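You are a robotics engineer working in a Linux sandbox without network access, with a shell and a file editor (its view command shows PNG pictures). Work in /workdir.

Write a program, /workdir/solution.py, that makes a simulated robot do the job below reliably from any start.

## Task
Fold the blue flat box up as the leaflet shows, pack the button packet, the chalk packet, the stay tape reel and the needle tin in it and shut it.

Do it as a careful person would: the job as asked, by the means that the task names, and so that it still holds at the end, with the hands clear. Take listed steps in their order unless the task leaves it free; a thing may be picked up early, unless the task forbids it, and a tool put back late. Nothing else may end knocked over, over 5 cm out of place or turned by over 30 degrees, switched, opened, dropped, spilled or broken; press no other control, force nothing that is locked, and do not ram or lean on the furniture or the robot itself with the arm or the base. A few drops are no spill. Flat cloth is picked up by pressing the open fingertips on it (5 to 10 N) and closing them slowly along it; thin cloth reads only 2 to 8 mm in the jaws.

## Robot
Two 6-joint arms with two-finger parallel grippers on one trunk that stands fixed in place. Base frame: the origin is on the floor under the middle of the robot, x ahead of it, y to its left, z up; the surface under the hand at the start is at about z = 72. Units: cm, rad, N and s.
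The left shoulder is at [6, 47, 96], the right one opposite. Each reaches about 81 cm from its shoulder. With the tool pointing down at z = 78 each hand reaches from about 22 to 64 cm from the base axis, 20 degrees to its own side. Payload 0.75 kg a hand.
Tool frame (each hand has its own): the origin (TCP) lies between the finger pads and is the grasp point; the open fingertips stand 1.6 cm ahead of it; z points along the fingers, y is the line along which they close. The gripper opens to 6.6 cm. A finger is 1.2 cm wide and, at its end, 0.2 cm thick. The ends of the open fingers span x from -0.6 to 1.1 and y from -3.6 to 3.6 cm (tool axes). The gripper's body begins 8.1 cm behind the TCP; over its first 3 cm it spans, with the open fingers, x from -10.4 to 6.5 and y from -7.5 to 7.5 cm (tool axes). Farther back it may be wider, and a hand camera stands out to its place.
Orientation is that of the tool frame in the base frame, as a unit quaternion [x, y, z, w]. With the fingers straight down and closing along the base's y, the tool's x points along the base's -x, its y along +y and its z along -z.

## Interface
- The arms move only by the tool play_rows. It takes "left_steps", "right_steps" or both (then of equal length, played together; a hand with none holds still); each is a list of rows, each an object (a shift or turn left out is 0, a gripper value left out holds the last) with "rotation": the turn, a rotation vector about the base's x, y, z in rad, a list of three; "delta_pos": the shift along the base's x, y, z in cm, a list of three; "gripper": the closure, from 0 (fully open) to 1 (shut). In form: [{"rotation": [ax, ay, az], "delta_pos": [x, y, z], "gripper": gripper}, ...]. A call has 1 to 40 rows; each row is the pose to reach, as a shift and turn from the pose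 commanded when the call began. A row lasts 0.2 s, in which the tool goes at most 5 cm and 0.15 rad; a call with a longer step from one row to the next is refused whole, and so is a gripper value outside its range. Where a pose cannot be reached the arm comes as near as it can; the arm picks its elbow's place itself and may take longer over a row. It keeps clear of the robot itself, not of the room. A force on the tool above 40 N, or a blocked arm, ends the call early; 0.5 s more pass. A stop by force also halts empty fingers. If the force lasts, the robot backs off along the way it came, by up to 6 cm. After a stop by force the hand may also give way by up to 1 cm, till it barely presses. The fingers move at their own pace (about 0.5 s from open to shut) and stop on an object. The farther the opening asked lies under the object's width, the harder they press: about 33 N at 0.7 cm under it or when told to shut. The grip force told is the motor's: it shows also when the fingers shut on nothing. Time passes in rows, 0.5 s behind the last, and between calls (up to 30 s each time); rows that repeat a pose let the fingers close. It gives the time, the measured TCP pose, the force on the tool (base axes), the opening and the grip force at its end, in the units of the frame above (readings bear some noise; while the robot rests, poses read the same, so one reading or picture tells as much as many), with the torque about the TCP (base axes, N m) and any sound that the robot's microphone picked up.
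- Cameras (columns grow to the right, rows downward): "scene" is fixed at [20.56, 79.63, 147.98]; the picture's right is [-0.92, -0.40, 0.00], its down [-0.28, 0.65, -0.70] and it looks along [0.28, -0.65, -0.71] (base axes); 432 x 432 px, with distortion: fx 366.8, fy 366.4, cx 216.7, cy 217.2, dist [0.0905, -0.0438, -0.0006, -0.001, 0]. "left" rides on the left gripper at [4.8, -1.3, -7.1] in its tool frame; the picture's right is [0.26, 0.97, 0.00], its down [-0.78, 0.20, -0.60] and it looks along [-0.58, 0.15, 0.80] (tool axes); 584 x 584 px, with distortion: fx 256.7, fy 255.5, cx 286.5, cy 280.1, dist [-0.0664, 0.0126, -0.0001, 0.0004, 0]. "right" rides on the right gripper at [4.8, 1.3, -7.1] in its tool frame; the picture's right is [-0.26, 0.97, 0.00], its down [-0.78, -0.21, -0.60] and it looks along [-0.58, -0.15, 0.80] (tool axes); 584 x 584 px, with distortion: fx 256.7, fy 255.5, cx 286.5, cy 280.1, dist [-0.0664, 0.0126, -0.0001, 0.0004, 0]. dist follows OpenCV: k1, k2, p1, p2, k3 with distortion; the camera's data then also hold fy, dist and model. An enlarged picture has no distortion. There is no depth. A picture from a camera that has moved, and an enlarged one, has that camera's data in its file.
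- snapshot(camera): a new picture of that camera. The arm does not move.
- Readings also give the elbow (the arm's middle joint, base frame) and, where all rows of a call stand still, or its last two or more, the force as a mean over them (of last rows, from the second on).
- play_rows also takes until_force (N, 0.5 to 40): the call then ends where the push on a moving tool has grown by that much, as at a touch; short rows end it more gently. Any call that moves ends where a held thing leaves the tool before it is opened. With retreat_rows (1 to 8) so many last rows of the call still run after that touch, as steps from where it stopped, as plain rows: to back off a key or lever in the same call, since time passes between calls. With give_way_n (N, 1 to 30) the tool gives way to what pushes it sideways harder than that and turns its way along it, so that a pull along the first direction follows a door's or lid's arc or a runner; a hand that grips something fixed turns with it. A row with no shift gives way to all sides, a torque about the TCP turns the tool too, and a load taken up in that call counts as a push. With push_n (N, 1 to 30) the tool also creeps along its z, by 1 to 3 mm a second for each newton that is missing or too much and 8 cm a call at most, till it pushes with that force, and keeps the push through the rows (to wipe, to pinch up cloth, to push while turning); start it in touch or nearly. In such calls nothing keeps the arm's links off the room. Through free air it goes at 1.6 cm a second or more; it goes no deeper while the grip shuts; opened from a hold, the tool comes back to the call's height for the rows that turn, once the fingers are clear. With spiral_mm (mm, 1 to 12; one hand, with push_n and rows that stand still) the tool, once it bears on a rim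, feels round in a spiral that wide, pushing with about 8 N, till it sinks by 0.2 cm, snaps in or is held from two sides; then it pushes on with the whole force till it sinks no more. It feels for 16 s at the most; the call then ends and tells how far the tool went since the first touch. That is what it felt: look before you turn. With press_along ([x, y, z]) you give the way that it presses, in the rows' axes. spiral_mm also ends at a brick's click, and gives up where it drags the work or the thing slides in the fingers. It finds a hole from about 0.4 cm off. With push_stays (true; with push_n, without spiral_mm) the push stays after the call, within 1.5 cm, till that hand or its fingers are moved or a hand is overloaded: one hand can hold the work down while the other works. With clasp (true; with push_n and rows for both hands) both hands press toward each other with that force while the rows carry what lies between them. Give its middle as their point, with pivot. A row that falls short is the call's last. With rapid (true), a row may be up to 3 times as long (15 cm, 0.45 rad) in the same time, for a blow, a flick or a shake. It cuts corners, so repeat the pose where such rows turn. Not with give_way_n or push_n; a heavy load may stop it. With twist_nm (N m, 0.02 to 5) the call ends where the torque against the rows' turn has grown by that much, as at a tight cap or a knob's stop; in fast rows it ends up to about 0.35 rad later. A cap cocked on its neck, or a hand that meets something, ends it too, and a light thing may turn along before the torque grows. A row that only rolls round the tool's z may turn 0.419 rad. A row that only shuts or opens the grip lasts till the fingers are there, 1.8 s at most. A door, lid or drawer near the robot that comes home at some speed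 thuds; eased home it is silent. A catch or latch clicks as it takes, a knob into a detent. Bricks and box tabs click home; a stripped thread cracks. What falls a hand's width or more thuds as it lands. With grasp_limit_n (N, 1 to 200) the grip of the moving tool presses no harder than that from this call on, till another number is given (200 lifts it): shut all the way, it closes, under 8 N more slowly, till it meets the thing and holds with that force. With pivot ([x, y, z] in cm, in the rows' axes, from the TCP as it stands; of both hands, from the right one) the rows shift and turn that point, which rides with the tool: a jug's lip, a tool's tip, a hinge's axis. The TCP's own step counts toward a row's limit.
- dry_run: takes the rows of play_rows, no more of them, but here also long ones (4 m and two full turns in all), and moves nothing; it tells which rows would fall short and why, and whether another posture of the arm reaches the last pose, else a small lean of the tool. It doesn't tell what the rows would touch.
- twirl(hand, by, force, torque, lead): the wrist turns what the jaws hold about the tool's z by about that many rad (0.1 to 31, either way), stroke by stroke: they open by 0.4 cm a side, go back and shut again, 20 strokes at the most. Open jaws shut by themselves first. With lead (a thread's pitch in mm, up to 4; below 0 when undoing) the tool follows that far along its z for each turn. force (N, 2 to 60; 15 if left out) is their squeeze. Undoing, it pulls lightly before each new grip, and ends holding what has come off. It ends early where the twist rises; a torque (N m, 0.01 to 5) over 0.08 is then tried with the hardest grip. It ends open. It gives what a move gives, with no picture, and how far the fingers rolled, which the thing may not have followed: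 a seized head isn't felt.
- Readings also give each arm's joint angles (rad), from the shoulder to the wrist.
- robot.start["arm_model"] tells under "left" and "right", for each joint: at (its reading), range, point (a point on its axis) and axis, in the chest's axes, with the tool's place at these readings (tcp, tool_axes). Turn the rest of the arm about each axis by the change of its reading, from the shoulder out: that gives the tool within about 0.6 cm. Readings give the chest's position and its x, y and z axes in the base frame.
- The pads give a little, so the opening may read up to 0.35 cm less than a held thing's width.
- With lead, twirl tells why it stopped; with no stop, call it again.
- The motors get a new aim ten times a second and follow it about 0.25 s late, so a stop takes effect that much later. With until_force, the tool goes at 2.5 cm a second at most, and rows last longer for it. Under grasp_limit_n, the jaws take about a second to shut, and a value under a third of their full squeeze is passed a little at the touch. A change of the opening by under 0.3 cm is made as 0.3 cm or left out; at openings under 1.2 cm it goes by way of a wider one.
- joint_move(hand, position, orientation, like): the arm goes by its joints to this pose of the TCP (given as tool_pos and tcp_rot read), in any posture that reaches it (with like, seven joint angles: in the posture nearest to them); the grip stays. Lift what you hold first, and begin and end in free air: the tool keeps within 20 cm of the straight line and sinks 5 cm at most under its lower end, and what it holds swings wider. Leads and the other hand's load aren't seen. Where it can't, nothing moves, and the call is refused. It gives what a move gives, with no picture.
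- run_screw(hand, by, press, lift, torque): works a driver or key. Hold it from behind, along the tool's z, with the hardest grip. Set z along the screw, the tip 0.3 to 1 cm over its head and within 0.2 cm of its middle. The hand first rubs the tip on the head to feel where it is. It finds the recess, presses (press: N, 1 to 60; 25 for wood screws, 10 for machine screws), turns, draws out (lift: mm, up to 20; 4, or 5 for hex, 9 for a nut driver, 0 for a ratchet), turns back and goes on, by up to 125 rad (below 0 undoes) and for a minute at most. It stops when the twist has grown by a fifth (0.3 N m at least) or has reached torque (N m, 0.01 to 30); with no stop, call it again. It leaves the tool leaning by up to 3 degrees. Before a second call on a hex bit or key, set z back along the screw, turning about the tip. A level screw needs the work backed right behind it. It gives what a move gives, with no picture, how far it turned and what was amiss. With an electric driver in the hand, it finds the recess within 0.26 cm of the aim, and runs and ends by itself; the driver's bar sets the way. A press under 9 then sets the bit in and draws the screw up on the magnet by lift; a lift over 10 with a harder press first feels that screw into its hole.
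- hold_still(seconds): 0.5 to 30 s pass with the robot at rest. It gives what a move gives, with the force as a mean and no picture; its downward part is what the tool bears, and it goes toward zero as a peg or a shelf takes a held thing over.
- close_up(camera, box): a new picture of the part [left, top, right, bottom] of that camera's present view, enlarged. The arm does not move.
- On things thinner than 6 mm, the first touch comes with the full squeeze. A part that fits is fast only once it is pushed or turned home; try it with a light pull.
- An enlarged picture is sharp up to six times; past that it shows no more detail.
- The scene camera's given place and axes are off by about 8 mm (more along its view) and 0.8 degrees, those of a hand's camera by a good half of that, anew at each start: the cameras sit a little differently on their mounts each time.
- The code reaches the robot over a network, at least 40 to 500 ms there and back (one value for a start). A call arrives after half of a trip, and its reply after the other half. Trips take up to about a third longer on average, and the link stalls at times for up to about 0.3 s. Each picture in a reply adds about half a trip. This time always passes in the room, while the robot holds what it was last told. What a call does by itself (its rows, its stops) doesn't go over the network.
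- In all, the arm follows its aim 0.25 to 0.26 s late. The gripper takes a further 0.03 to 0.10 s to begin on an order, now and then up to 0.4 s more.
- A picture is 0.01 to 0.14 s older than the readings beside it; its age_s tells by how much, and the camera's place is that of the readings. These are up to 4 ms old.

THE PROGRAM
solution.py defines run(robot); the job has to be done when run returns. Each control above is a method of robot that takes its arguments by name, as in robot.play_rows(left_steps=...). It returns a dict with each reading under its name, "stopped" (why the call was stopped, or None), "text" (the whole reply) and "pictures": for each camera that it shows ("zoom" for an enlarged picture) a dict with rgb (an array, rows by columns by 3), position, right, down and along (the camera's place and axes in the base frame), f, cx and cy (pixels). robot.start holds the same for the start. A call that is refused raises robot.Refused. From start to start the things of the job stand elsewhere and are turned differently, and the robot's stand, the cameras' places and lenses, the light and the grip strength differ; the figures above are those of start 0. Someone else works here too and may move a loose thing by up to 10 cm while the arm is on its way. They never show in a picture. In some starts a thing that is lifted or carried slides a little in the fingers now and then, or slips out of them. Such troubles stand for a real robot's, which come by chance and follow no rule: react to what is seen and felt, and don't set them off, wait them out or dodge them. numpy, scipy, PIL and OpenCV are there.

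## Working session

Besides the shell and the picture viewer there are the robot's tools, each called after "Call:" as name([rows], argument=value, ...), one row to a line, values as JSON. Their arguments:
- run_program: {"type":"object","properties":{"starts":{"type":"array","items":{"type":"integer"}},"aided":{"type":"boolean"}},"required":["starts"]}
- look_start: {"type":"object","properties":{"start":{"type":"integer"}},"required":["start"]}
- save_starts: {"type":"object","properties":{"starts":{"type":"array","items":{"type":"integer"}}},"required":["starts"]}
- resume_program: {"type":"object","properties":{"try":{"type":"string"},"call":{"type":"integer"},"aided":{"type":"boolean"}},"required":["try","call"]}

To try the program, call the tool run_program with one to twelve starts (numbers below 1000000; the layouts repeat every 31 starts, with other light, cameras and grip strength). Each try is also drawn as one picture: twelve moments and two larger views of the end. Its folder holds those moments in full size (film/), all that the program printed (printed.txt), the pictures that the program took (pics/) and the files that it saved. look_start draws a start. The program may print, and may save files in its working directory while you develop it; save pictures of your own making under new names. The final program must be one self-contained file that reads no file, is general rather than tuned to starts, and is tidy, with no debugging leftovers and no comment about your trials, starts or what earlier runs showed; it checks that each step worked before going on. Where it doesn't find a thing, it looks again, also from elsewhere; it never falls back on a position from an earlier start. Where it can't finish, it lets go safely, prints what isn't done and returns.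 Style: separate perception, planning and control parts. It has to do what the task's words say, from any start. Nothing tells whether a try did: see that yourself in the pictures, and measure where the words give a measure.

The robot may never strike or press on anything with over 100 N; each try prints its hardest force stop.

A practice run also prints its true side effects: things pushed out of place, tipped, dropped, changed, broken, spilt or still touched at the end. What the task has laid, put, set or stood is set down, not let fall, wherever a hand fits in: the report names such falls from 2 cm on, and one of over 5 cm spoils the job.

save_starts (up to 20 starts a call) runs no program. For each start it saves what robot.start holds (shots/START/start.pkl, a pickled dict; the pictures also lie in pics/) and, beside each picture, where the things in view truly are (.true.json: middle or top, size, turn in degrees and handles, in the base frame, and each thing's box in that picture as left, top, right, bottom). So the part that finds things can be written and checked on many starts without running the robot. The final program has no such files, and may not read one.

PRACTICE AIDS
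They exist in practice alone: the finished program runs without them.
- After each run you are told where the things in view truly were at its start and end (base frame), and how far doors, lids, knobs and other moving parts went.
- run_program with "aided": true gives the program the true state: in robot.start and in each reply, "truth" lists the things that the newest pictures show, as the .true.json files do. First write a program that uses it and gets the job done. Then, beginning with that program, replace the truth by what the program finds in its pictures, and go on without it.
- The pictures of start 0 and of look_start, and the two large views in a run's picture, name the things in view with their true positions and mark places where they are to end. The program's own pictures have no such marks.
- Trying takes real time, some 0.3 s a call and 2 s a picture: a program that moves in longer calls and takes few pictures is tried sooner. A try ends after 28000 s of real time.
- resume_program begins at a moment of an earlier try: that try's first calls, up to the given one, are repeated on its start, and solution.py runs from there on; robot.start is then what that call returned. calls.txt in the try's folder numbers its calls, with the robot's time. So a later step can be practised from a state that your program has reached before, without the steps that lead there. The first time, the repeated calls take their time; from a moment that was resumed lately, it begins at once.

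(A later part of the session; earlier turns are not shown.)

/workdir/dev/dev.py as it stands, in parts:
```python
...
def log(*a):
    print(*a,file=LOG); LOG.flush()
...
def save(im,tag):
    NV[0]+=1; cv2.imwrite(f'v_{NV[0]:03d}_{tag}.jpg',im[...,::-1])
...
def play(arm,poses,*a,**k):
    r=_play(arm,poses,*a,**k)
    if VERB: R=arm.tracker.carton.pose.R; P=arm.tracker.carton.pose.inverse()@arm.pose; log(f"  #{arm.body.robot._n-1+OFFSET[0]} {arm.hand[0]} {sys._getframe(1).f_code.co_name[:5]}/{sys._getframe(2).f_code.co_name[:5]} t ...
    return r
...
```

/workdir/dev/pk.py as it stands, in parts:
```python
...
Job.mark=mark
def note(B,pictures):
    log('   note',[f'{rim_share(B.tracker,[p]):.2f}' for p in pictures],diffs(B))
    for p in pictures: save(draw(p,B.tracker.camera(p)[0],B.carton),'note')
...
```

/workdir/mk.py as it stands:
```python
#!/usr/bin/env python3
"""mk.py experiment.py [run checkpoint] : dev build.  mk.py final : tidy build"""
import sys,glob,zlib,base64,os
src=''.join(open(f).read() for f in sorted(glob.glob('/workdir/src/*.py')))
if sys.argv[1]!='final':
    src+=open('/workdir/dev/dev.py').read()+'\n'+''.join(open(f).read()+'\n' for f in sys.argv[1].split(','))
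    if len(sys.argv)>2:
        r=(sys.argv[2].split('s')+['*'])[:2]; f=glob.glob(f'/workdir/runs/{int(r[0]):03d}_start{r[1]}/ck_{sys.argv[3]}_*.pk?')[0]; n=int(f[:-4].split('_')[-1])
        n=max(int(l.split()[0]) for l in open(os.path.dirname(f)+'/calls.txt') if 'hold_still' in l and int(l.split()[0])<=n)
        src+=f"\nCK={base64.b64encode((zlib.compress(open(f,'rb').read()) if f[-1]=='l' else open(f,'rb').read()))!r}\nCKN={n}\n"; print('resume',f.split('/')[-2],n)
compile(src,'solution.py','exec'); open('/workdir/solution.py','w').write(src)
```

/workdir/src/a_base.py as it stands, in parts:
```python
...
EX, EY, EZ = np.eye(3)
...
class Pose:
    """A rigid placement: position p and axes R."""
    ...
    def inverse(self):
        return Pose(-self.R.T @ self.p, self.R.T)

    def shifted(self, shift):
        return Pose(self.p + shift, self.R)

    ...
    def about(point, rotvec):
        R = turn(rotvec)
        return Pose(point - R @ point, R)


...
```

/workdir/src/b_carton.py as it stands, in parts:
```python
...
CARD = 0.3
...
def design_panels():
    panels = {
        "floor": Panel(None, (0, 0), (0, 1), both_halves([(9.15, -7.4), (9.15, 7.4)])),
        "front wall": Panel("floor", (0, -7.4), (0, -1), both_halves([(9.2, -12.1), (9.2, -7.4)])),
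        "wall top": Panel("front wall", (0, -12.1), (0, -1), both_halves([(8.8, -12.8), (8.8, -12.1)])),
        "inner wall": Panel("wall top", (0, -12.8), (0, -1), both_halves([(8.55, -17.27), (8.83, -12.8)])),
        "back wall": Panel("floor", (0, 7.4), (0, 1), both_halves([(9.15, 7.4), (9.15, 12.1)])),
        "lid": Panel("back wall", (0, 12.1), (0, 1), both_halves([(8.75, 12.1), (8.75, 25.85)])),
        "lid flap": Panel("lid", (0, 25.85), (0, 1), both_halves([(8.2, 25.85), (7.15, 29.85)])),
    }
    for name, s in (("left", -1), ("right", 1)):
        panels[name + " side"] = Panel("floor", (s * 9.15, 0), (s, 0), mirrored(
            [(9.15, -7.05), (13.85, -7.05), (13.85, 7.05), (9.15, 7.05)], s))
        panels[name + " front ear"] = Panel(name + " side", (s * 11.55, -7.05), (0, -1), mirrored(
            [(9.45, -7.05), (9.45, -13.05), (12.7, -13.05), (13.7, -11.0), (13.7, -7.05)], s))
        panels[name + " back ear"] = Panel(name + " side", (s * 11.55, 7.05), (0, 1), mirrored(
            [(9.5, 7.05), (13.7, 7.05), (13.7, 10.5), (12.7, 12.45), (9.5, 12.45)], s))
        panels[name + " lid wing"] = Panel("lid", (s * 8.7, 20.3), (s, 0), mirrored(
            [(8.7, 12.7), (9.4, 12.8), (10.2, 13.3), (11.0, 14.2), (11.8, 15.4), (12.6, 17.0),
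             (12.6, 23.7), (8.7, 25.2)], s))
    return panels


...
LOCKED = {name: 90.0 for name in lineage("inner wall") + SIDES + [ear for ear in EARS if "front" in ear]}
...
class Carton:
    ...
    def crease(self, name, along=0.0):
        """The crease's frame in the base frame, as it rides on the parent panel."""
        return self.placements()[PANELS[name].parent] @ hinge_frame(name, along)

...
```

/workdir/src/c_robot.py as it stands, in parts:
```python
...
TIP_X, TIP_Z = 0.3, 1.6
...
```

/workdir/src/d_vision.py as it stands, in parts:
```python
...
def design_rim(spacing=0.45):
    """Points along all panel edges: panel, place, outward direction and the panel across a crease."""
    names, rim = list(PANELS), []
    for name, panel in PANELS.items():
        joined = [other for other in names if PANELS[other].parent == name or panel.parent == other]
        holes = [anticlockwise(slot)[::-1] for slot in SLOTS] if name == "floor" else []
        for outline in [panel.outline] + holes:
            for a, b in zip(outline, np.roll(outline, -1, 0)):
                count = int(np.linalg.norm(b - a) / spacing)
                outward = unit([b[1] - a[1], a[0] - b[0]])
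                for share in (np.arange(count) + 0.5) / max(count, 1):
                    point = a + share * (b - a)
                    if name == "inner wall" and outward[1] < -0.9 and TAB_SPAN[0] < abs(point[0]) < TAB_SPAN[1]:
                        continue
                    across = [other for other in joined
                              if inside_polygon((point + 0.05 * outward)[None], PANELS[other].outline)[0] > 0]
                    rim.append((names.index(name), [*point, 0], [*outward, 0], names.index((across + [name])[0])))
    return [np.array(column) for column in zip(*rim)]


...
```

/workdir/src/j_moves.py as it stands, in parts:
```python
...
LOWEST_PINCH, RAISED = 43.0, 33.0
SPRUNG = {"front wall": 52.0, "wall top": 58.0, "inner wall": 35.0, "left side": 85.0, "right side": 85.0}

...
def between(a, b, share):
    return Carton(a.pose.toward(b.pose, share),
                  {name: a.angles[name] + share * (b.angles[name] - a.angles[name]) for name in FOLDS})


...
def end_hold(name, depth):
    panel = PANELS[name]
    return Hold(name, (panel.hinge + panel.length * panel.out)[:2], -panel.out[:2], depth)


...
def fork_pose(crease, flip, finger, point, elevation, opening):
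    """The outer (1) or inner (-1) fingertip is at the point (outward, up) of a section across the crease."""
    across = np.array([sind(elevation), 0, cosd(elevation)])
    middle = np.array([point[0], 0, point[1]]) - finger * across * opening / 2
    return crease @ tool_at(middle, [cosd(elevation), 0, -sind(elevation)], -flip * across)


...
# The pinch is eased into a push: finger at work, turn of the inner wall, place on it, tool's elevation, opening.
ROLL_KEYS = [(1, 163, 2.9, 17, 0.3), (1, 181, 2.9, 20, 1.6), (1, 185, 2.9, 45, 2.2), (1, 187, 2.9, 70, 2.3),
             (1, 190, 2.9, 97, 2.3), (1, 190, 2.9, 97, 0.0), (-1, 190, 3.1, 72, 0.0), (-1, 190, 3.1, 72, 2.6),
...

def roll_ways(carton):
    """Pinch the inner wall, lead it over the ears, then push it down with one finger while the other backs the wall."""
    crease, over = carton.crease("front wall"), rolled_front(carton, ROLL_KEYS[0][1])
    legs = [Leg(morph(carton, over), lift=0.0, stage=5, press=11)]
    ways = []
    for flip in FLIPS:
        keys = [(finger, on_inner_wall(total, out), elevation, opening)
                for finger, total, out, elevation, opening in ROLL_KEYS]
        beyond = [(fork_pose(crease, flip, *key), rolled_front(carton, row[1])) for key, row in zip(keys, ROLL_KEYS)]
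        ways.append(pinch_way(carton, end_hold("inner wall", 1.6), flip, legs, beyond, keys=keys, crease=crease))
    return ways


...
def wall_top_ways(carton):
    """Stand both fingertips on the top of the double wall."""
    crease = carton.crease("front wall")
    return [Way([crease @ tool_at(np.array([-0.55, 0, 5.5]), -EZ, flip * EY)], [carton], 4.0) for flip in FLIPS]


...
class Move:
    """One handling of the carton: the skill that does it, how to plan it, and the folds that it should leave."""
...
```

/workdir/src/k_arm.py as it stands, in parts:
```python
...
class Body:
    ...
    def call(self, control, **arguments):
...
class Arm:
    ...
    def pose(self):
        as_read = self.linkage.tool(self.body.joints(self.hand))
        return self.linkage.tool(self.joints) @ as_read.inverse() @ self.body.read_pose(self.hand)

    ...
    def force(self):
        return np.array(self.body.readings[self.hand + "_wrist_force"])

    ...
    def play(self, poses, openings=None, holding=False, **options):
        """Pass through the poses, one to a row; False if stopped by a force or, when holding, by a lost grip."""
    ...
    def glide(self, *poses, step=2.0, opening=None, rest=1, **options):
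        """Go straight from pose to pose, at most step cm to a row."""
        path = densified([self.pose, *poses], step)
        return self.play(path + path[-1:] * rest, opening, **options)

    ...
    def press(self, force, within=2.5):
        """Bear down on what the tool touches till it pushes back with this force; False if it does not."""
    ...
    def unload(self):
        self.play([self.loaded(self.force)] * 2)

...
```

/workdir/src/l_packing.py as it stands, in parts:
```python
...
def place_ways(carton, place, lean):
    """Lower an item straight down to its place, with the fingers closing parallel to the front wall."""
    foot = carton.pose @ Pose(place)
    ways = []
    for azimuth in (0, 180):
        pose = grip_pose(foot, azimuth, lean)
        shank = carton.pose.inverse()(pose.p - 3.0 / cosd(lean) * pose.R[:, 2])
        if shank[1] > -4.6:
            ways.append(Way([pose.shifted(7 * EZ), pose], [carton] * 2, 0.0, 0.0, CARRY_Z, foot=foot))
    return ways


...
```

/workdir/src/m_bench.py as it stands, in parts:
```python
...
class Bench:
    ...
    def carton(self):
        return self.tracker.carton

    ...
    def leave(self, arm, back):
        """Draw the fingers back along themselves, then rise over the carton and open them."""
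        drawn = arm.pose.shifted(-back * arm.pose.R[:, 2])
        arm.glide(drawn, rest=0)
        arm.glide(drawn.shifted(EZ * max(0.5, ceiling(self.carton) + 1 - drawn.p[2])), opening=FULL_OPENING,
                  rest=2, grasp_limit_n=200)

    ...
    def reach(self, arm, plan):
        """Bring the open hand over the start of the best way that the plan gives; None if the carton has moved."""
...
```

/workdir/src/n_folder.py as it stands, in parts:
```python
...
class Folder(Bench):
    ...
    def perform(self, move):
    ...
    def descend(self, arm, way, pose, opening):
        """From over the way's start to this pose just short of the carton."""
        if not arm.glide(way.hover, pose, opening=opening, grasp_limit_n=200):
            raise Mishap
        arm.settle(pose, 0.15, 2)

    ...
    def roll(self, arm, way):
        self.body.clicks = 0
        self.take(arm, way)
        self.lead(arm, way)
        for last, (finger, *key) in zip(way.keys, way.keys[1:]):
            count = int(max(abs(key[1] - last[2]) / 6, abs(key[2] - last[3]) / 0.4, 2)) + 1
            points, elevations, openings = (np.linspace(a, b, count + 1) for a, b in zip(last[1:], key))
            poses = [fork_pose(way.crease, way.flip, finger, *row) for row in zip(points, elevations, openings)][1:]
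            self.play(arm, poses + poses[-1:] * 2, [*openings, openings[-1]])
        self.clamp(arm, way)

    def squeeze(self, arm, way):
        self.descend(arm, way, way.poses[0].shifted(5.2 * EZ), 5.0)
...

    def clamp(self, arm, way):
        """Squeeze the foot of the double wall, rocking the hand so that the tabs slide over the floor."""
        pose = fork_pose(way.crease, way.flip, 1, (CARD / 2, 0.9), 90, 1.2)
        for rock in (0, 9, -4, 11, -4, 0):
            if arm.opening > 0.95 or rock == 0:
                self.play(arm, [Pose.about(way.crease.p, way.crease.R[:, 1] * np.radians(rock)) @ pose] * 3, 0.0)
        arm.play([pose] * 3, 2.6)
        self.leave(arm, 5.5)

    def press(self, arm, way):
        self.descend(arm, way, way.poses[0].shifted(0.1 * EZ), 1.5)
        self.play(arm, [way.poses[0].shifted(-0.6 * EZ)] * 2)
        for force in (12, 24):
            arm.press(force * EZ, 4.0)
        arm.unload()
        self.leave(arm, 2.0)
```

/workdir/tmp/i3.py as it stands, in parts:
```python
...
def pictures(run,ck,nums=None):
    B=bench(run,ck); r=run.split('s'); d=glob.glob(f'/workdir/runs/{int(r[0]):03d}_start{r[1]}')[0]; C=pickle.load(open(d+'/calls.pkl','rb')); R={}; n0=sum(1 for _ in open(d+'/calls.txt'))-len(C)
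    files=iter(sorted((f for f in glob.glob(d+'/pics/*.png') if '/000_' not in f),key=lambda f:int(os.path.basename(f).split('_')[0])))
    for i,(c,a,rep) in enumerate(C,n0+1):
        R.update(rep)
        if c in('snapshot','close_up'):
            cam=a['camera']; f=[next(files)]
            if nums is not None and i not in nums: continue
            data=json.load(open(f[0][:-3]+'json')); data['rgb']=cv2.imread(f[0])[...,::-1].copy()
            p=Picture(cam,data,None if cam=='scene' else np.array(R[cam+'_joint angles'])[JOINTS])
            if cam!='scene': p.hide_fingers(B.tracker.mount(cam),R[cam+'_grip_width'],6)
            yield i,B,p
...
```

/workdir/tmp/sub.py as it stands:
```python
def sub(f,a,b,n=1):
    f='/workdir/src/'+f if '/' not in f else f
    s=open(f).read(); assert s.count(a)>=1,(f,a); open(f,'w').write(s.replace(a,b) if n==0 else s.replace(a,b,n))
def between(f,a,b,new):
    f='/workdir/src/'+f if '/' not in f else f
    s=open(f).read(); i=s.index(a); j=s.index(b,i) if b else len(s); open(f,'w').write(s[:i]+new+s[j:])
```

View /workdir/tmp/s.png

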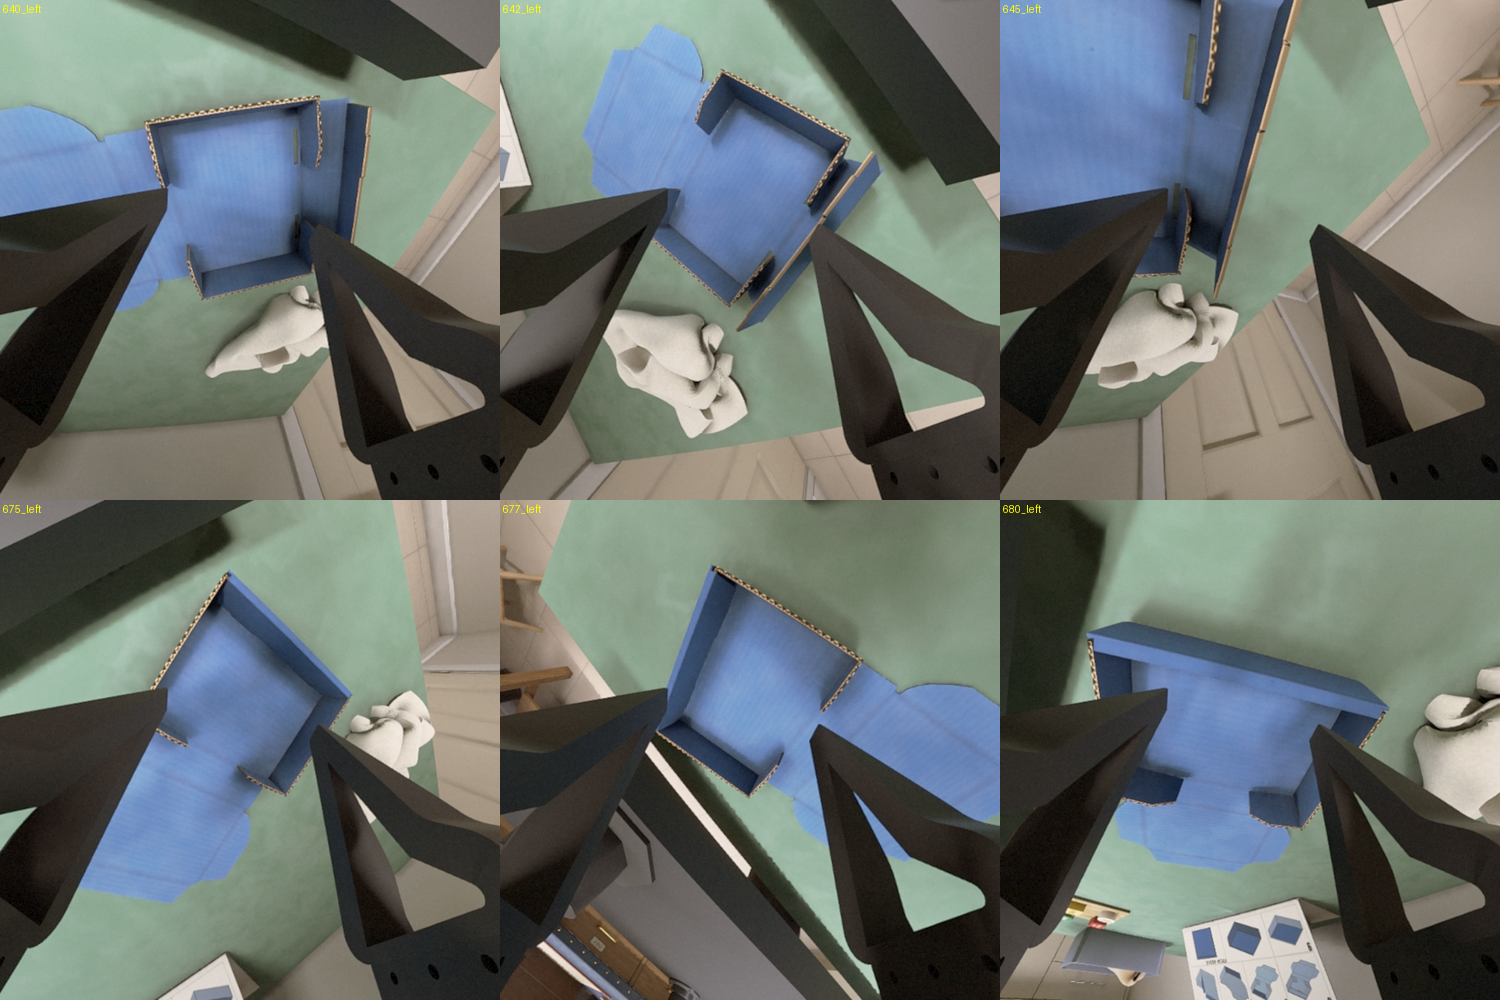

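```bash
cd /workdir && cat > dev/x.py <<'E'
def rep(B,arm,tag):
    P=B.carton.crease('front wall').inverse()@arm.pose
    log(tag,'tip',P([TIP_X,0,TIP_Z]),'F',(B.carton.crease('front wall').R.T@arm.force).round(),'w',arm.opening,[TRUTH[n].get('now') if n in FRESH else None for n in('front wall','wall top','inner wall','left front ear','right front ear','left side','right side')],B.body.clicks)
def experiment(B):
    arm=B.left
    way=B.reach(arm,squeeze_ways)
    B.descend(arm,way,way.poses[0].shifted(5.2*EZ),5.0)
    cam=B.body.call('close_up',camera='left',box=[150,60,450,360]); save(cam['pictures']['zoom']['rgb'],'a')
    rep(B,arm,'above')
    arm.glide(way.poses[0].shifted(.5*EZ),step=1.0); rep(B,arm,'down')
    p=way.poses[0].shifted(.5*EZ)
    for lim in (4,10,200):
        arm.play([p]*3,0.0,grasp_limit_n=lim); rep(B,arm,f'sq{lim}')
    for rock in (0,6,-6,0):
        arm.play([Pose.about(arm.pose([TIP_X,0,TIP_Z]),way.crease.R[:,1]*np.radians(rock))@p]*3); rep(B,arm,f'rock{rock}')
    for k in range(3):
        arm.play([arm.pose.shifted(-.3*EZ)]*2); rep(B,arm,'push')
    arm.play([arm.pose]*3,2.6); rep(B,arm,'open'); B.leave(arm,5.5)
    way=B.reach(arm,wall_top_ways)
    for off in (-0.45,0.3):
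        q=way.poses[0].shifted(off*way.poses[0].R[:,0]*np.sign(way.poses[0].R[:,0]@B.carton.crease('front wall').R[:,0]))
        B.descend(arm,way,q.shifted(.1*EZ),1.5); arm.play([q.shifted(-.6*EZ)]*2); rep(B,arm,f'touch{off}')
        for f in (12,24): arm.press(f*EZ,4); rep(B,arm,f'press{f}')
        out=B.carton.crease('front wall').R[:,0]
        for s in (8,-8): arm.press(24*EZ+s*out,4); rep(B,arm,f'side{s}')
        arm.unload(); arm.glide(q.shifted(1.5*EZ))
E
./mk.py dev/pk.py,dev/x.py 60s47 m26
```

```text
resume 060_start47 622
```

Call:
resume_program(try="060_start47", call=622, aided=true)

```text
start 47: the program ran to its end; ended at 1100 s after 53 calls; force stops 2, the hardest at 51 N; side effects: none; picture: runs/062_start47/film.png
truly, at the start (base frame, cm): blue flat box middle [37.5, 11.4, 72.1], turned -20.0 degrees; button packet middle [40.2, -26.1, 73.6], turned 87.0 degrees; blue flat box inside top [37.6, 11.6, 72.3], turned -20.0 degrees; chalk packet middle [32.1, -17.1, 73.6], turned 87.0 degrees; stay tape reel middle [40.6, -17.6, 73.6], turned 87.0 degrees; needle tin middle [31.6, -25.7, 73.6], turned 87.0 degrees; trimmings board middle [36.1, -21.6, 72.4], turned 87.0 degrees; blue flat box front wall middle [34.2, 2.2, 72.1], turned to -0.0 degrees (shut 90.0, open 0.0); blue flat box wall top middle [33.3, -0.3, 72.1], turned to -0.0 degrees (shut 90.0, open 0.0); blue flat box inner wall middle [32.4, -2.8, 72.1], turned to 0.0 degrees (shut 90.0, open 0.0); blue flat box left front ear middle [23.3, 5.9, 72.1], turned to -0.0 degrees (shut 90.0, open 0.0); blue flat box right front ear middle [44.9, -1.9, 72.1], turned to -0.0 degrees (shut 90.0, open 0.0); blue flat box left side middle [26.7, 15.3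, 72.1], turned to 0.0 degrees (shut 90.0, open 0.0); blue flat box right side middle [48.4, 7.5, 72.1], turned to 0.0 degrees (shut 90.0, open 0.0); blue flat box back wall middle [40.8, 20.6, 72.1], turned to -0.0 degrees (shut 90.0, open 0.0); blue flat box left back ear middle [30.0, 24.5, 72.1], turned to 0.0 degrees (shut 90.0, open 0.0)
truly, at the end (base frame, cm): blue flat box middle [30.9, 49.5, 72.2], turned -163.0 degrees; button packet middle [40.2, -26.1, 73.6], turned 87.0 degrees; blue flat box inside top [30.9, 49.4, 72.3], turned -163.0 degrees; chalk packet middle [32.1, -17.1, 73.6], turned 87.0 degrees; stay tape reel middle [40.6, -17.6, 73.6], turned 87.0 degrees; needle tin middle [31.6, -25.7, 73.6], turned 87.0 degrees; blue flat box wall top middle [28.9, 56.4, 76.8], turned to 94.0 degrees (shut 90.0, open 0.0); blue flat box front wall middle [28.8, 56.7, 74.5], turned to 89.4 degrees (shut 90.0, open 0.0); blue flat box inner wall middle [29.0, 56.0, 74.5], turned to 85.1 degrees (shut 90.0, open 0.0); blue flat box left side middle [39.7, 52.2, 74.5], turned to 89.7 degrees (shut 90.0, open 0.0); blue flat box right side middle [22.1, 46.9, 74.5], turned to 89.7 degrees (shut 90.0, open 0.0); blue flat box left back ear middle [39.2, 44.5, 74.5], turned to 87.0 degrees (shut 90.0, open 0.0); blue flat box right back ear middle [26.7, 40.7, 74.5], turned to 86.3 degrees (shut 90.0, open 0.0); blue flat box back wall middle [33.7, 40.2, 72.2], turned to 0.0 degrees (shut 90.0, open 0.0); pressing cloth middle [54.4, 65.1, 74.4], its own corners [[53.4, 63.0, 73.7], [47.0, 75.5, 73.1], [50.7, 73.9, 75.0], [68.1, 54.9, 72.1]], 28% lying open; blue flat box lid middle [36.3, 31.3, 72.2], turned to -0.0 degrees (shut 90.0, open 0.0)
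truly, parts that move: blue flat box front wall turns from 90 (shut) to 0 (open) degrees: -0 at the start, -0 to 94 on the way, 89.4 at the end; blue flat box wall top turns from 90 (shut) to 0 (open) degrees: -0 at the start, -0 to 104.8 on the way, 94 at the end; blue flat box inner wall turns from 90 (shut) to 0 (open) degrees: 0 at the start, 0 to 108.6 on the way, 85.1 at the end; blue flat box left front ear turns from 90 (shut) to 0 (open) degrees: -0 at the start, -9.1 to 147.4 on the way, 89.6 at the end; blue flat box right front ear turns from 90 (shut) to 0 (open) degrees: -0 at the start, -8 to 148.6 on the way, 89.6 at the end; blue flat box left side turns from 90 (shut) to 0 (open) degrees: 0 at the start, 0 to 140.5 on the way, 89.7 at the end; blue flat box right side turns from 90 (shut) to 0 (open) degrees: 0 at the start, 0 to 140 on the way, 89.7 at the end; blue flat box back wall turns from 90 (shut) to 0 (open) degrees: -0 at the start, -2.4 to 1.2 on the way, 0 at the end
```

```bash
cd /workdir && ./sheet.py -s 600 v_001
```

```text
above tip [-0.29  0.04  5.98] F [-0. -1.  2.] w 5.0 [89.7, 70.0, 108.1, 89.6, 89.6, 88.4, 88.4] 0
down tip [-0.2   0.04  1.3 ] F [-0. -0.  2.] w 5.0 [89.7, 70.0, 108.1, 89.6, 89.6, 88.4, 88.4] 0
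sq4 tip [-0.2   0.1   1.22] F [0. 1. 1.] w 3.21 [89.7, 70.0, 108.1, 89.6, 89.6, 88.4, 88.4] 0
sq10 tip [-0.34  0.1   1.15] F [-1. -1.  0.] w 1.41 [89.7, 70.0, 108.1, 89.6, 89.6, 88.4, 88.4] 0
sq200 tip [-0.36  0.12  1.15] F [ 0. -0. -0.] w 0.82 [90.0, 71.7, 108.5, 89.6, 89.6, 88.4, 88.4] 0
rock0 tip [-0.46  0.17  1.17] F [ 0. -1. -3.] w 0.82 [89.9, 71.7, 108.5, 89.6, 89.6, 88.4, 88.4] 0
rock6 tip [-0.57  0.05  1.29] F [ 0.  1. -1.] w 0.82 [89.9, 71.6, 108.6, 89.6, 89.6, 88.4, 88.4] 0
rock-6 tip [-0.08  0.12  1.32] F [ 1.  1. -1.] w 0.86 [90.5, 75.6, 104.7, 90.0, 90.0, 88.6, 88.6] 0
rock0 tip [-0.5  -0.    1.24] F [-0.  1. -1.] w 0.82 [89.8, 74.7, 105.6, 89.6, 89.6, 88.6, 88.6] 0
push tip [-0.51 -0.09  1.24] F [0. 2. 1.] w 0.82 [89.8, 74.6, 105.7, 89.6, 89.6, 88.6, 88.6] 0
push tip [-0.51 -0.17  1.12] F [ 1.  5. 11.] w 0.82 [90.0, 74.7, 105.6, 89.6, 89.6, 88.6, 88.6] 0
push tip [-0.5  -0.19  1.11] F [ 1.  6. 22.] w 0.82 [90.0, 75.0, 105.4, 89.6, 89.6, 88.6, 88.6] 0
open tip [-0.55 -0.35  0.79] F [-1.  1.  1.] w 2.62 [89.5, 77.4, 101.5, 89.6, 89.6, 88.6, 88.6] 0
touch-0.45 tip [-0.99 -0.21  5.15] F [-0. -1.  1.] w 1.51 [89.5, 77.5, 101.4, 89.6, 89.6, 88.6, 88.6] 0
   ! 648 play_rows  ['heard: click, click']
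press12 tip [-1.   -0.2   4.95] F [ 0.  2. 12.] w 1.55 [89.5, 81.8, 97.2, 89.6, 89.6, 88.8, 88.8] 2
press24 tip [-1.1  -0.2   4.87] F [-0. -1. 22.] w 1.49 [90.2, 90.1, 89.0, 90.1, 90.1, 89.2, 89.2] 2
side8 tip [-1.64 -0.25  4.84] F [ 8. -2. 24.] w 1.51 [90.6, 91.3, 87.8, 90.6, 90.6, 89.4, 89.4] 2
side-8 tip [1.62 0.31 3.07] F [ 0. -2.  3.] w 1.51 [89.4, 92.8, 86.3, 89.6, 89.6, 89.5, 89.5] 2
touch0.3 tip [-0.25  0.37  4.87] F [-0.  4. 10.] w 1.47 [89.4, 92.8, 86.3, 89.6, 89.6, 89.5, 89.5] 2
press12 tip [-0.24  0.4   4.88] F [-0. -1. 10.] w 1.55 [89.4, 92.8, 86.3, 89.6, 89.6, 89.5, 89.5] 2
press24 tip [-0.25  0.38  4.88] F [ 1.  0. 21.] w 1.51 [89.4, 92.8, 86.3, 89.6, 89.6, 89.5, 89.5] 2
side8 tip [-0.35  0.37  4.87] F [10.  1. 25.] w 1.51 [90.7, 92.8, 86.3, 90.9, 90.9, 89.7, 89.7] 2
side-8 tip [2.74 1.37 2.95] F [-0. -1.  4.] w 1.51 [89.4, 94.0, 85.1, 89.6, 89.6, 89.7, 89.7] 2
end #53 clock 1100.4 real 70

/workdir/runs/062_start47 1
```

```bash
cd /workdir && python3 - <<'E'
exec(open('/workdir/tmp/sub.py').read())
between('n_folder.py','    def clamp(self, arm, way):','    def press(self, arm, way):','''    def clamp(self, arm, way):
        """Squeeze the foot of the double wall and rock the hand: the tabs slide over the floor and into their slots."""
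        def rocked(degrees):
            return fork_pose(way.crease, way.flip, 1, (CARD / 2, 0.9), 90 + degrees, 1.2)

        self.play(arm, [rocked(0)] * 3, 0.0)
        for rock in (9, -4, 11, -4):
            if arm.opening > 0.95:
                self.play(arm, [Pose.about(way.crease.p, way.crease.R[:, 1] * np.radians(rock)) @ rocked(0)] * 3)
        self.play(arm, [rocked(4)] * 3 + [rocked(-3)] + [rocked(-10)] * 3)
        arm.play([rocked(-10)] * 3 + [rocked(-3), rocked(0)], 2.8)
        self.leave(arm, 5.5)

''')
sub('j_moves.py','np.array([-0.55, 0, 5.5])','np.array([-0.7, 0, 5.5])')
E
cat > dev/x.py <<'E'
def experiment(B):
    global VERB
    VERB=('FW','WT','IW')
    B.perform(Move("squeeze", "inner wall", squeeze_ways, LOCKED))
    B.perform(Move("press", "wall top", wall_top_ways, LOCKED))
E
./mk.py dev/pk.py,dev/x.py 60s47 m26
```

```text
resume 060_start47 622
```

Call:
resume_program(try="060_start47", call=622, aided=true)

```text
start 47: the program ran to its end; ended at 1081 s after 32 calls; force stops 0; side effects: none; picture: runs/063_start47/film.png
truly, at the start (base frame, cm): blue flat box middle [37.5, 11.4, 72.1], turned -20.0 degrees; button packet middle [40.2, -26.1, 73.6], turned 87.0 degrees; blue flat box inside top [37.6, 11.6, 72.3], turned -20.0 degrees; chalk packet middle [32.1, -17.1, 73.6], turned 87.0 degrees; stay tape reel middle [40.6, -17.6, 73.6], turned 87.0 degrees; needle tin middle [31.6, -25.7, 73.6], turned 87.0 degrees; trimmings board middle [36.1, -21.6, 72.4], turned 87.0 degrees; blue flat box front wall middle [34.2, 2.2, 72.1], turned to -0.0 degrees (shut 90.0, open 0.0); blue flat box wall top middle [33.3, -0.3, 72.1], turned to -0.0 degrees (shut 90.0, open 0.0); blue flat box inner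 wall middle [32.4, -2.8, 72.1], turned to 0.0 degrees (shut 90.0, open 0.0); blue flat box left front ear middle [23.3, 5.9, 72.1], turned to -0.0 degrees (shut 90.0, open 0.0); blue flat box right front ear middle [44.9, -1.9, 72.1], turned to -0.0 degrees (shut 90.0, open 0.0); blue flat box left side middle [26.7, 15.3, 72.1], turned to 0.0 degrees (shut 90.0, open 0.0); blue flat box right side middle [48.4, 7.5, 72.1], turned to 0.0 degrees (shut 90.0, open 0.0); blue flat box back wall middle [40.8, 20.6, 72.1], turned to -0.0 degrees (shut 90.0, open 0.0); blue flat box left back ear middle [30.0, 24.5, 72.1], turned to 0.0 degrees (shut 90.0, open 0.0)
truly, at the end (base frame, cm): blue flat box middle [32.7, 50.1, 72.1], turned -155.0 degrees; button packet middle [40.2, -26.1, 73.6], turned 87.0 degrees; blue flat box inside top [32.7, 50.0, 72.3], turned -155.0 degrees; chalk packet middle [32.1, -17.1, 73.6], turned 87.0 degrees; stay tape reel middle [40.6, -17.6, 73.6], turned 87.0 degrees; needle tin middle [31.6, -25.7, 73.6], turned 87.0 degrees; blue flat box left side middle [41.0, 54.0, 74.5], turned to 89.3 degrees (shut 90.0, open 0.0); blue flat box left front ear middle [35.4, 59.2, 74.5], turned to 89.6 degrees (shut 90.0, open 0.0); blue flat box wall top middle [29.7, 56.6, 76.9], turned to 89.8 degrees (shut 90.0, open 0.0); blue flat box inner wall middle [29.8, 56.2, 74.5], turned to 89.3 degrees (shut 90.0, open 0.0); blue flat box front wall middle [29.5, 56.9, 74.5], turned to 89.4 degrees (shut 90.0, open 0.0); blue flat box left back ear middle [41.6, 46.3, 74.5], turned to 87.0 degrees (shut 90.0, open 0.0); blue flat box back wall middle [36.7, 41.2, 72.1], turned to 0.0 degrees (shut 90.0, open 0.0); blue flat box right side middle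 [24.3, 46.3, 74.5], turned to 89.3 degrees (shut 90.0, open 0.0); blue flat box right back ear middle [29.7, 40.8, 74.5], turned to 86.3 degrees (shut 90.0, open 0.0); blue flat box left lid wing middle [50.3, 37.0, 72.2], turned to 0.5 degrees (shut 90.0, open 0.0)
truly, parts that move: blue flat box front wall turns from 90 (shut) to 0 (open) degrees: -0 at the start, -0 to 90.5 on the way, 89.4 at the end; blue flat box wall top turns from 90 (shut) to 0 (open) degrees: -0 at the start, -0 to 89.8 on the way, 89.8 at the end; blue flat box inner wall turns from 90 (shut) to 0 (open) degrees: 0 at the start, 0 to 108.5 on the way, 89.3 at the end; blue flat box left front ear turns from 90 (shut) to 0 (open) degrees: -0 at the start, -0 to 89.6 on the way, 89.6 at the end; blue flat box right front ear turns from 90 (shut) to 0 (open) degrees: -0 at the start, -0 to 89.6 on the way, 89.6 at the end; blue flat box left side turns from 90 (shut) to 0 (open) degrees: 0 at the start, 0 to 89.3 on the way, 89.3 at the end; blue flat box right side turns from 90 (shut) to 0 (open) degrees: 0 at the start, 0 to 89.3 on the way, 89.3 at the end; blue flat box back wall turns from 90 (shut) to 0 (open) degrees: -0 at the start, -0.2 to 1.5 on the way, 0 at the end
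```

```bash
cd /workdir && cat $(ls -d runs/* | tail -1)/log.txt | cut -c1-170
```

```text
  #626 l glide/desce tip [-0.2  -7.11  6.47] el 89 F [-1.  0.  2.] M [-0. -0. -0.] w 5.0 | FW=90 WT=70 IW=108
  #627 l glide/settl tip [-0.05 -7.26  5.98] el 90 F [-2. -0.  0.] M [ 0.  -0.1  0. ] w 5.0 | FW=90 WT=70 IW=108
  #628 l glide/settl tip [ 0.11 -7.08  5.9 ] el 90 F [ 1. -1.  2.] M [ 0.   0.1 -0. ] w 5.0 | FW=90 WT=70 IW=108
  #629 l glide/squee tip [ 0.04 -6.88  0.77] el 90 F [-1. -0.  2.] M [-0. -0. -0.] w 5.0 | FW=90 WT=70 IW=108
  #630 l play/clamp tip [ 0.11 -7.    0.71] el 90 F [-1. -0. -0.] M [ 0.   0.2 -0. ] w 0.82 | FW=90 WT=72 IW=108
  #631 l play/clamp tip [ 0.28 -6.83  1.06] el 80 F [3. 0. 8.] M [ 1.2 -0.5  0.2] w 0.97 | FW=90 WT=76 IW=104
  #632 l clamp/squee tip [-0.09 -6.94  0.35] el 89 F [-3.  1. -4.] M [-0.  -0.1  0. ] w 2.75 | FW=90 WT=78 IW=101
  #633 l glide/leave tip [ 0.17 -6.95  5.61] el 89 F [ 0.  1. -3.] M [-0.  0.  0.] w 2.75 | FW=90 WT=78 IW=101
  #634 l glide/leave tip [-0.04 -6.98  8.74] el 89 F [ 2.  0. -4.] M [-0.   0.1  0. ] w 6.55 | FW=90 WT=78 IW=101
m26 #623 squeeze IW e(1, 1.0) v2:0.84 (33.5,50.8,-154)[-0.9,-0.6,-1] FW90 WT90/78 IW90/101 LS90 LFE90 LBE88 RS90 RFE90? RBE87
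  #642 l glide/desce tip [-0.27 -6.7   5.86] el 89 F [-1.  1.  2.] M [-0. -0. -0.] w 1.53 | FW=90 WT=78 IW=101
  #643 l glide/settl tip [ 0.1  -6.74  5.62] el 90 F [ 1. -1.  1.] M [0. 0. 0.] w 1.53 | FW=90 WT=78 IW=101
   ! 644 play_rows  ['heard: click, click']
  #644 l play/press tip [-0.07 -6.71  4.98] el 90 F [ 0. -0.  5.] M [-0.  -0.   0.1] w 1.51 | FW=90 WT=81 IW=98
  #645 l press/press tip [-0.09 -6.71  4.95] el 90 F [ 2. -1. 14.] M [-0.1 -0.1  0. ] w 1.51 | FW=90 WT=81 IW=98
  #646 l press/press tip [-0.07 -6.71  4.92] el 90 F [-4.  3. 18.] M [-0. -0. -0.] w 1.51 | FW=90 WT=86 IW=93
  #647 l press/press tip [-0.11 -6.59  4.87] el 89 F [ 1. -1. 20.] M [-0.1 -0.3 -0.1] w 1.57 | FW=90 WT=90 IW=90
  #648 l unloa/press tip [-0.08 -6.58  4.87] el 90 F [ 0. -1.  3.] M [-0.1 -0.  -0.1] w 1.55 | FW=90 WT=90 IW=89
  #649 l glide/leave tip [ 0.32 -6.64  6.54] el 90 F [ 1. -0. -4.] M [-0.  0.  0.] w 1.53 | FW=89 WT=90 IW=89
  #650 l glide/leave tip [-0.12 -6.59  8.52] el 90 F [ 2. -0. -3.] M [-0.  0.  0.] w 6.59 | FW=89 WT=90 IW=89
m27 #639 press WT e(1, 1.0) v2:0.89 (33.6,50.8,-154)[-0.9,-0.7,-1] FW90 WT90 IW90 LS90 LFE90 LBE89 RS90 RFE90? RBE88
end #32 clock 1080.8 real 44
```

```bash
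cd /workdir && python3 - <<'E'
exec(open('/workdir/tmp/sub.py').read())
sub('n_folder.py','(CARD / 2, 0.9), 90 + degrees','(CARD / 2, 1.1), 90 + degrees')
sub('n_folder.py','''[rocked(-3)] + [rocked(-10)] * 3)
        arm.play([rocked(-10)] * 3 + [rocked(-3), rocked(0)], 2.8)''','''[rocked(-2)] + [rocked(-8)] * 3)
        arm.play([rocked(-8)] * 3 + [rocked(-3).shifted(EZ)], 2.8)''')
sub('/workdir/dev/dev.py','''el {np.degrees(np.arcsin(-arm.pose.R[2,2])):.0f} F''','''el {np.degrees(np.arcsin(-arm.pose.R[2,2])):.0f} B {arm.tracker.carton.pose.R.T[:2]@(np.array(TRUTH['box']['centre'])-arm.tracker.carton.pose.p) if 'box' in TRUTH else ''}{TRUTH['box']['tilt'] if 'box' in TRUTH else ''} F''')
E
cat > dev/x.py <<'E'
def experiment(B):
    global VERB
    VERB=('FW','WT','IW','LFE','RFE')
    B.perform(Move("roll", "inner wall", roll_ways, LOCKED))
E
./mk.py dev/pk.py,dev/x.py 60s47 m24
```

```text
resume 060_start47 557
```

Call:
resume_program(try="060_start47", call=557, aided=true)

```text
start 47: the program ran to its end; ended at 982 s after 30 calls; force stops 2, the hardest at 50 N; side effects: none; picture: runs/064_start47/film.png
truly, at the start (base frame, cm): blue flat box middle [37.5, 11.4, 72.1], turned -20.0 degrees; button packet middle [40.2, -26.1, 73.6], turned 87.0 degrees; blue flat box inside top [37.6, 11.6, 72.3], turned -20.0 degrees; chalk packet middle [32.1, -17.1, 73.6], turned 87.0 degrees; stay tape reel middle [40.6, -17.6, 73.6], turned 87.0 degrees; needle tin middle [31.6, -25.7, 73.6], turned 87.0 degrees; trimmings board middle [36.1, -21.6, 72.4], turned 87.0 degrees; blue flat box front wall middle [34.2, 2.2, 72.1], turned to -0.0 degrees (shut 90.0, open 0.0); blue flat box wall top middle [33.3, -0.3, 72.1], turned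 to -0.0 degrees (shut 90.0, open 0.0); blue flat box inner wall middle [32.4, -2.8, 72.1], turned to 0.0 degrees (shut 90.0, open 0.0); blue flat box left front ear middle [23.3, 5.9, 72.1], turned to -0.0 degrees (shut 90.0, open 0.0); blue flat box right front ear middle [44.9, -1.9, 72.1], turned to -0.0 degrees (shut 90.0, open 0.0); blue flat box left side middle [26.7, 15.3, 72.1], turned to 0.0 degrees (shut 90.0, open 0.0); blue flat box right side middle [48.4, 7.5, 72.1], turned to 0.0 degrees (shut 90.0, open 0.0); blue flat box back wall middle [40.8, 20.6, 72.1], turned to -0.0 degrees (shut 90.0, open 0.0); blue flat box left back ear middle [30.0, 24.5, 72.1], turned to 0.0 degrees (shut 90.0, open 0.0)
truly, at the end (base frame, cm): blue flat box middle [33.0, 50.9, 72.2], turned -154.0 degrees; button packet middle [40.2, -26.1, 73.6], turned 87.0 degrees; blue flat box inside top [33.1, 50.8, 72.3], turned -154.0 degrees; chalk packet middle [32.1, -17.1, 73.6], turned 87.0 degrees; stay tape reel middle [40.6, -17.6, 73.6], turned 87.0 degrees; needle tin middle [31.6, -25.7, 73.6], turned 87.0 degrees; blue flat box inner wall middle [28.8, 59.6, 78.5], turned to 1.5 degrees (shut 90.0, open 0.0); blue flat box wall top middle [28.4, 60.3, 76.0], turned to 58.1 degrees (shut 90.0, open 0.0); blue flat box front wall middle [29.0, 59.0, 73.9], turned to 48.4 degrees (shut 90.0, open 0.0); blue flat box right front ear middle [24.0, 54.5, 74.8], turned to 87.5 degrees (shut 90.0, open 0.0); blue flat box left front ear middle [35.6, 60.3, 74.8], turned to 86.8 degrees (shut 90.0, open 0.0); blue flat box right side middle [24.5, 46.8, 74.5], turned to 83.9 degrees (shut 90.0, open 0.0); blue flat box left side middle [41.4, 55.0, 74.5], turned to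 84.2 degrees (shut 90.0, open 0.0); blue flat box right back ear middle [30.1, 41.4, 74.8], turned to 86.3 degrees (shut 90.0, open 0.0); blue flat box left back ear middle [42.2, 47.4, 74.8], turned to 87.1 degrees (shut 90.0, open 0.0); blue flat box back wall middle [37.3, 42.1, 72.2], turned to -0.0 degrees (shut 90.0, open 0.0)
truly, parts that move: blue flat box front wall turns from 90 (shut) to 0 (open) degrees: -0 at the start, -0 to 94 on the way, 48.4 at the end; blue flat box wall top turns from 90 (shut) to 0 (open) degrees: -0 at the start, -0 to 103.6 on the way, 58.1 at the end; blue flat box inner wall turns from 90 (shut) to 0 (open) degrees: 0 at the start, 0 to 8.8 on the way, 1.5 at the end; blue flat box left front ear turns from 90 (shut) to 0 (open) degrees: -0 at the start, -9.1 to 147.4 on the way, 86.8 at the end; blue flat box right front ear turns from 90 (shut) to 0 (open) degrees: -0 at the start, -8 to 148.6 on the way, 87.5 at the end; blue flat box left side turns from 90 (shut) to 0 (open) degrees: 0 at the start, 0 to 140.5 on the way, 84.2 at the end; blue flat box right side turns from 90 (shut) to 0 (open) degrees: 0 at the start, 0 to 140 on the way, 83.9 at the end; blue flat box back wall turns from 90 (shut) to 0 (open) degrees: -0 at the start, -1.3 to 1.2 on the way, -0 at the end
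```

```bash
cd /workdir; cat $(ls -d runs/* | tail -1)/log.txt | cut -c1-170
```

```text
  #561 l glide/desce tip [-0.13 -9.69  9.86] el 83 B [1.03 0.18]0 F [-1.  0.  2.] M [ 0.  -0.1 -0. ] w 2.02 | FW=45 WT=52 IW=1 LFE=88 RFE=89
  #562 l glide/settl tip [ 0.05 -9.84  9.44] el 82 B [1.03 0.18]0 F [-0. -1.  1.] M [ 0.  -0.  -0.1] w 2.02 | FW=45 WT=52 IW=1 LFE=88 RFE=89
  #563 l glide/take tip [-0.03 -9.95  7.09] el 83 B [1.03 0.18]0 F [-2.  0.  2.] M [ 0.  -0.1  0. ] w 2.02 | FW=45 WT=52 IW=1 LFE=88 RFE=89
  #564 l play/take tip [  0.11 -10.12   7.07] el 82 B [1.07 0.27]0 F [ 1. -0.  1.] M [ 0.   0.1 -0. ] w 0.19 | FW=45 WT=52 IW=1 LFE=88 RFE=89
  #565 l play/lead tip [ 0.16 -4.48  5.96] el 17 B [1.26 0.19]0 F [ 3. -3.  3.] M [ 0.2  0.  -0. ] w 0.19 | FW=82 WT=73 IW=7 LFE=100 RFE=98
  #566 l press/lead tip [ 0.15 -4.44  5.86] el 16 B [1.17 0.23]0 F [ 3. -3.  5.] M [0.1 0.1 0. ] w 0.19 | FW=83 WT=74 IW=7 LFE=101 RFE=98
  #567 l press/lead tip [ 0.18 -4.45  5.74] el 16 B [1.17 0.23]0 F [ 4. -3.  9.] M [-0.1  0.1  0. ] w 0.19 | FW=82 WT=75 IW=7 LFE=101 RFE=98
  #568 l press/lead tip [ 0.26 -4.46  5.75] el 16 B [1.26 0.19]0 F [-0. -3.  7.] M [-0.2  0.2 -0.2] w 0.19 | FW=82 WT=76 IW=7 LFE=100 RFE=98
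  #569 l press/lead tip [ 0.32 -4.84  5.61] el 16 B [1.26 0.19]0 F [ 0. -1. 11.] M [-0.3  0.2 -0.3] w 0.19 | FW=76 WT=82 IW=7 LFE=96 RFE=94
  #570 l play/roll tip [ 0.39 -4.21  4.24] el 20 B [1.3  0.28]0 F [-1. -2. 12.] M [ 0.5  0.1 -0.2] w 1.64 | FW=80 WT=90 IW=8 LFE=95 RFE=94
  #571 l play/roll tip [ 0.07 -2.68  3.34] el 46 B [1.07 0.27]0 F [-3.  3.  0.] M [-0.1  0.   0.1] w 2.33 | FW=88 WT=95 IW=9 LFE=99 RFE=99
  #572 l play/roll tip [-0.03 -2.7   4.36] el 70 B [1.07 0.27]0 F [-2.  2.  0.] M [-0.1 -0.   0. ] w 2.31 | FW=84 WT=91 IW=7 LFE=92 RFE=93
  #573 l play/roll tip [-0.06 -2.7   4.88] el 83 B [1.07 0.27]0 F [-1.  1. -0.] M [-0.1  0.1  0. ] w 2.29 | FW=83 WT=92 IW=8 LFE=92 RFE=92
  #574 l play/roll tip [-0.1  -3.74  4.76] el 83 B [0.99 0.09]0 F [-2.  2.  2.] M [-0. -0. -0.] w 0.0 | FW=83 WT=92 IW=7 LFE=89 RFE=89
  #575 l play/roll tip [ 0.36 -4.09  4.59] el 72 B [ 1.45 -0.34]0 F [ 4. -2.  3.] M [ 0.  0. -0.] w 0.0 | FW=84 WT=94 IW=8 LFE=89 RFE=89
  #576 l play/roll tip [-0.01 -4.6   4.61] el 72 B [ 1.15 -0.53]0 F [-1.  1. -1.] M [-0. -0.  0.] w 2.56 | FW=88 WT=94 IW=8 LFE=90 RFE=90
  #577 l play/roll tip [-0.23 -6.33  5.21] el 76 B [ 0.97 -0.67]0 F [-4.  1. -0.] M [-0.1 -0.   0. ] w 5.44 | FW=63 WT=70 IW=3 LFE=88 RFE=89
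  #578 l play/roll tip [-0.3  -6.41  4.45] el 85 B [ 0.97 -0.67]0 F [ 5. -1. 29.] M [-0.8 -0.4  0.1] w 4.49 | FW=62 WT=104 IW=4 LFE=89 RFE=90
   ! 579 play_rows stopped in row 2 (left hand): the force on the tool passed its limit at 50 N (the readings are from after the stop); the commanded pose is now the meas
  #579 l play/roll tip [-0.29 -6.61  4.52] el 85 B [ 0.97 -0.67]0 F [ 3. -1.  4.] M [-0.1  0.  -0. ] w 4.54 | FW=59 WT=103 IW=3 LFE=88 RFE=89
  #580 l unloa/perfo tip [-0.08 -6.67  4.56] el 85 B [ 1.11 -0.62]0 F [ 2. -0.  4.] M [-0.1  0.1 -0.1] w 4.51 | FW=57 WT=101 IW=4 LFE=87 RFE=88
  #581 l grip/perfo tip [-0.07 -6.66  4.56] el 85 B [ 1.11 -0.62]0 F [ 1. -1.  3.] M [-0.1  0.1  0. ] w 6.53 | FW=49 WT=90 IW=3 LFE=87 RFE=88
  #582 l glide/leave tip [ 0.58 -6.53  7.99] el 85 B [1.35 0.15]0 F [ 1.  0. -4.] M [-0.1  0.   0. ] w 6.51 | FW=48 WT=58 IW=2 LFE=87 RFE=88
  #583 l glide/leave tip [-0.04 -6.34 12.55] el 84 B [1.35 0.15]0 F [-0. -1. -4.] M [-0.   0.1  0. ] w 6.51 | FW=48 WT=58 IW=2 LFE=87 RFE=88
m24 #558 roll IW e(1, 0.72) MISHAP:play/roll v2:0.91 (33.8,51.6,-153)[-0.8,-0.7,-1] FW49 WT57 LS85 LFE87 LBE88 RS85 RFE88 RBE88
end #30 clock 982.1 real 61
```

```bash
cd /workdir && python3 - <<'E'
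exec(open('/workdir/tmp/sub.py').read())
between('j_moves.py','ROLL_KEYS = [','\n\n\ndef roll_ways','''ROLL_KEYS = [(1, 163, 2.3, 17, 0.3), (1, 181, 2.3, 22, 1.6), (1, 187, 2.3, 45, 2.8), (1, 192, 2.3, 70, 3.1),
             (1, 197, 2.3, 92, 3.1), (1, 198, 2.3, 88, 0.0), (-1, 198, 2.5, 66, 0.0), (-1, 200, 2.5, 66, 2.6),
             (-1, 202, 2.5, 72, 5.8), (-1, 216, 2.9, 84, 5.0), (-1, 232, 3.5, 90, 3.6), (-1, 245, 4.2, 90, 2.7)]''')
sub('j_moves.py','end_hold("inner wall", 1.6)','end_hold("inner wall", 2.15)')
sub('n_folder.py','''            self.play(arm, poses + poses[-1:] * 2, [*openings, openings[-1]])
''','''            self.play(arm, poses + poses[-1:] * 2, [*openings, openings[-1]])
            if arm.force[2] > 24:
                raise Mishap
''')
E
cat > dev/x.py <<'E'
def experiment(B):
    global VERB
    VERB=('FW','WT','IW')
    B.perform(Move("roll", "inner wall", roll_ways, LOCKED))
E
./mk.py dev/pk.py,dev/x.py 60s47 m24
```

```text
resume 060_start47 557
```

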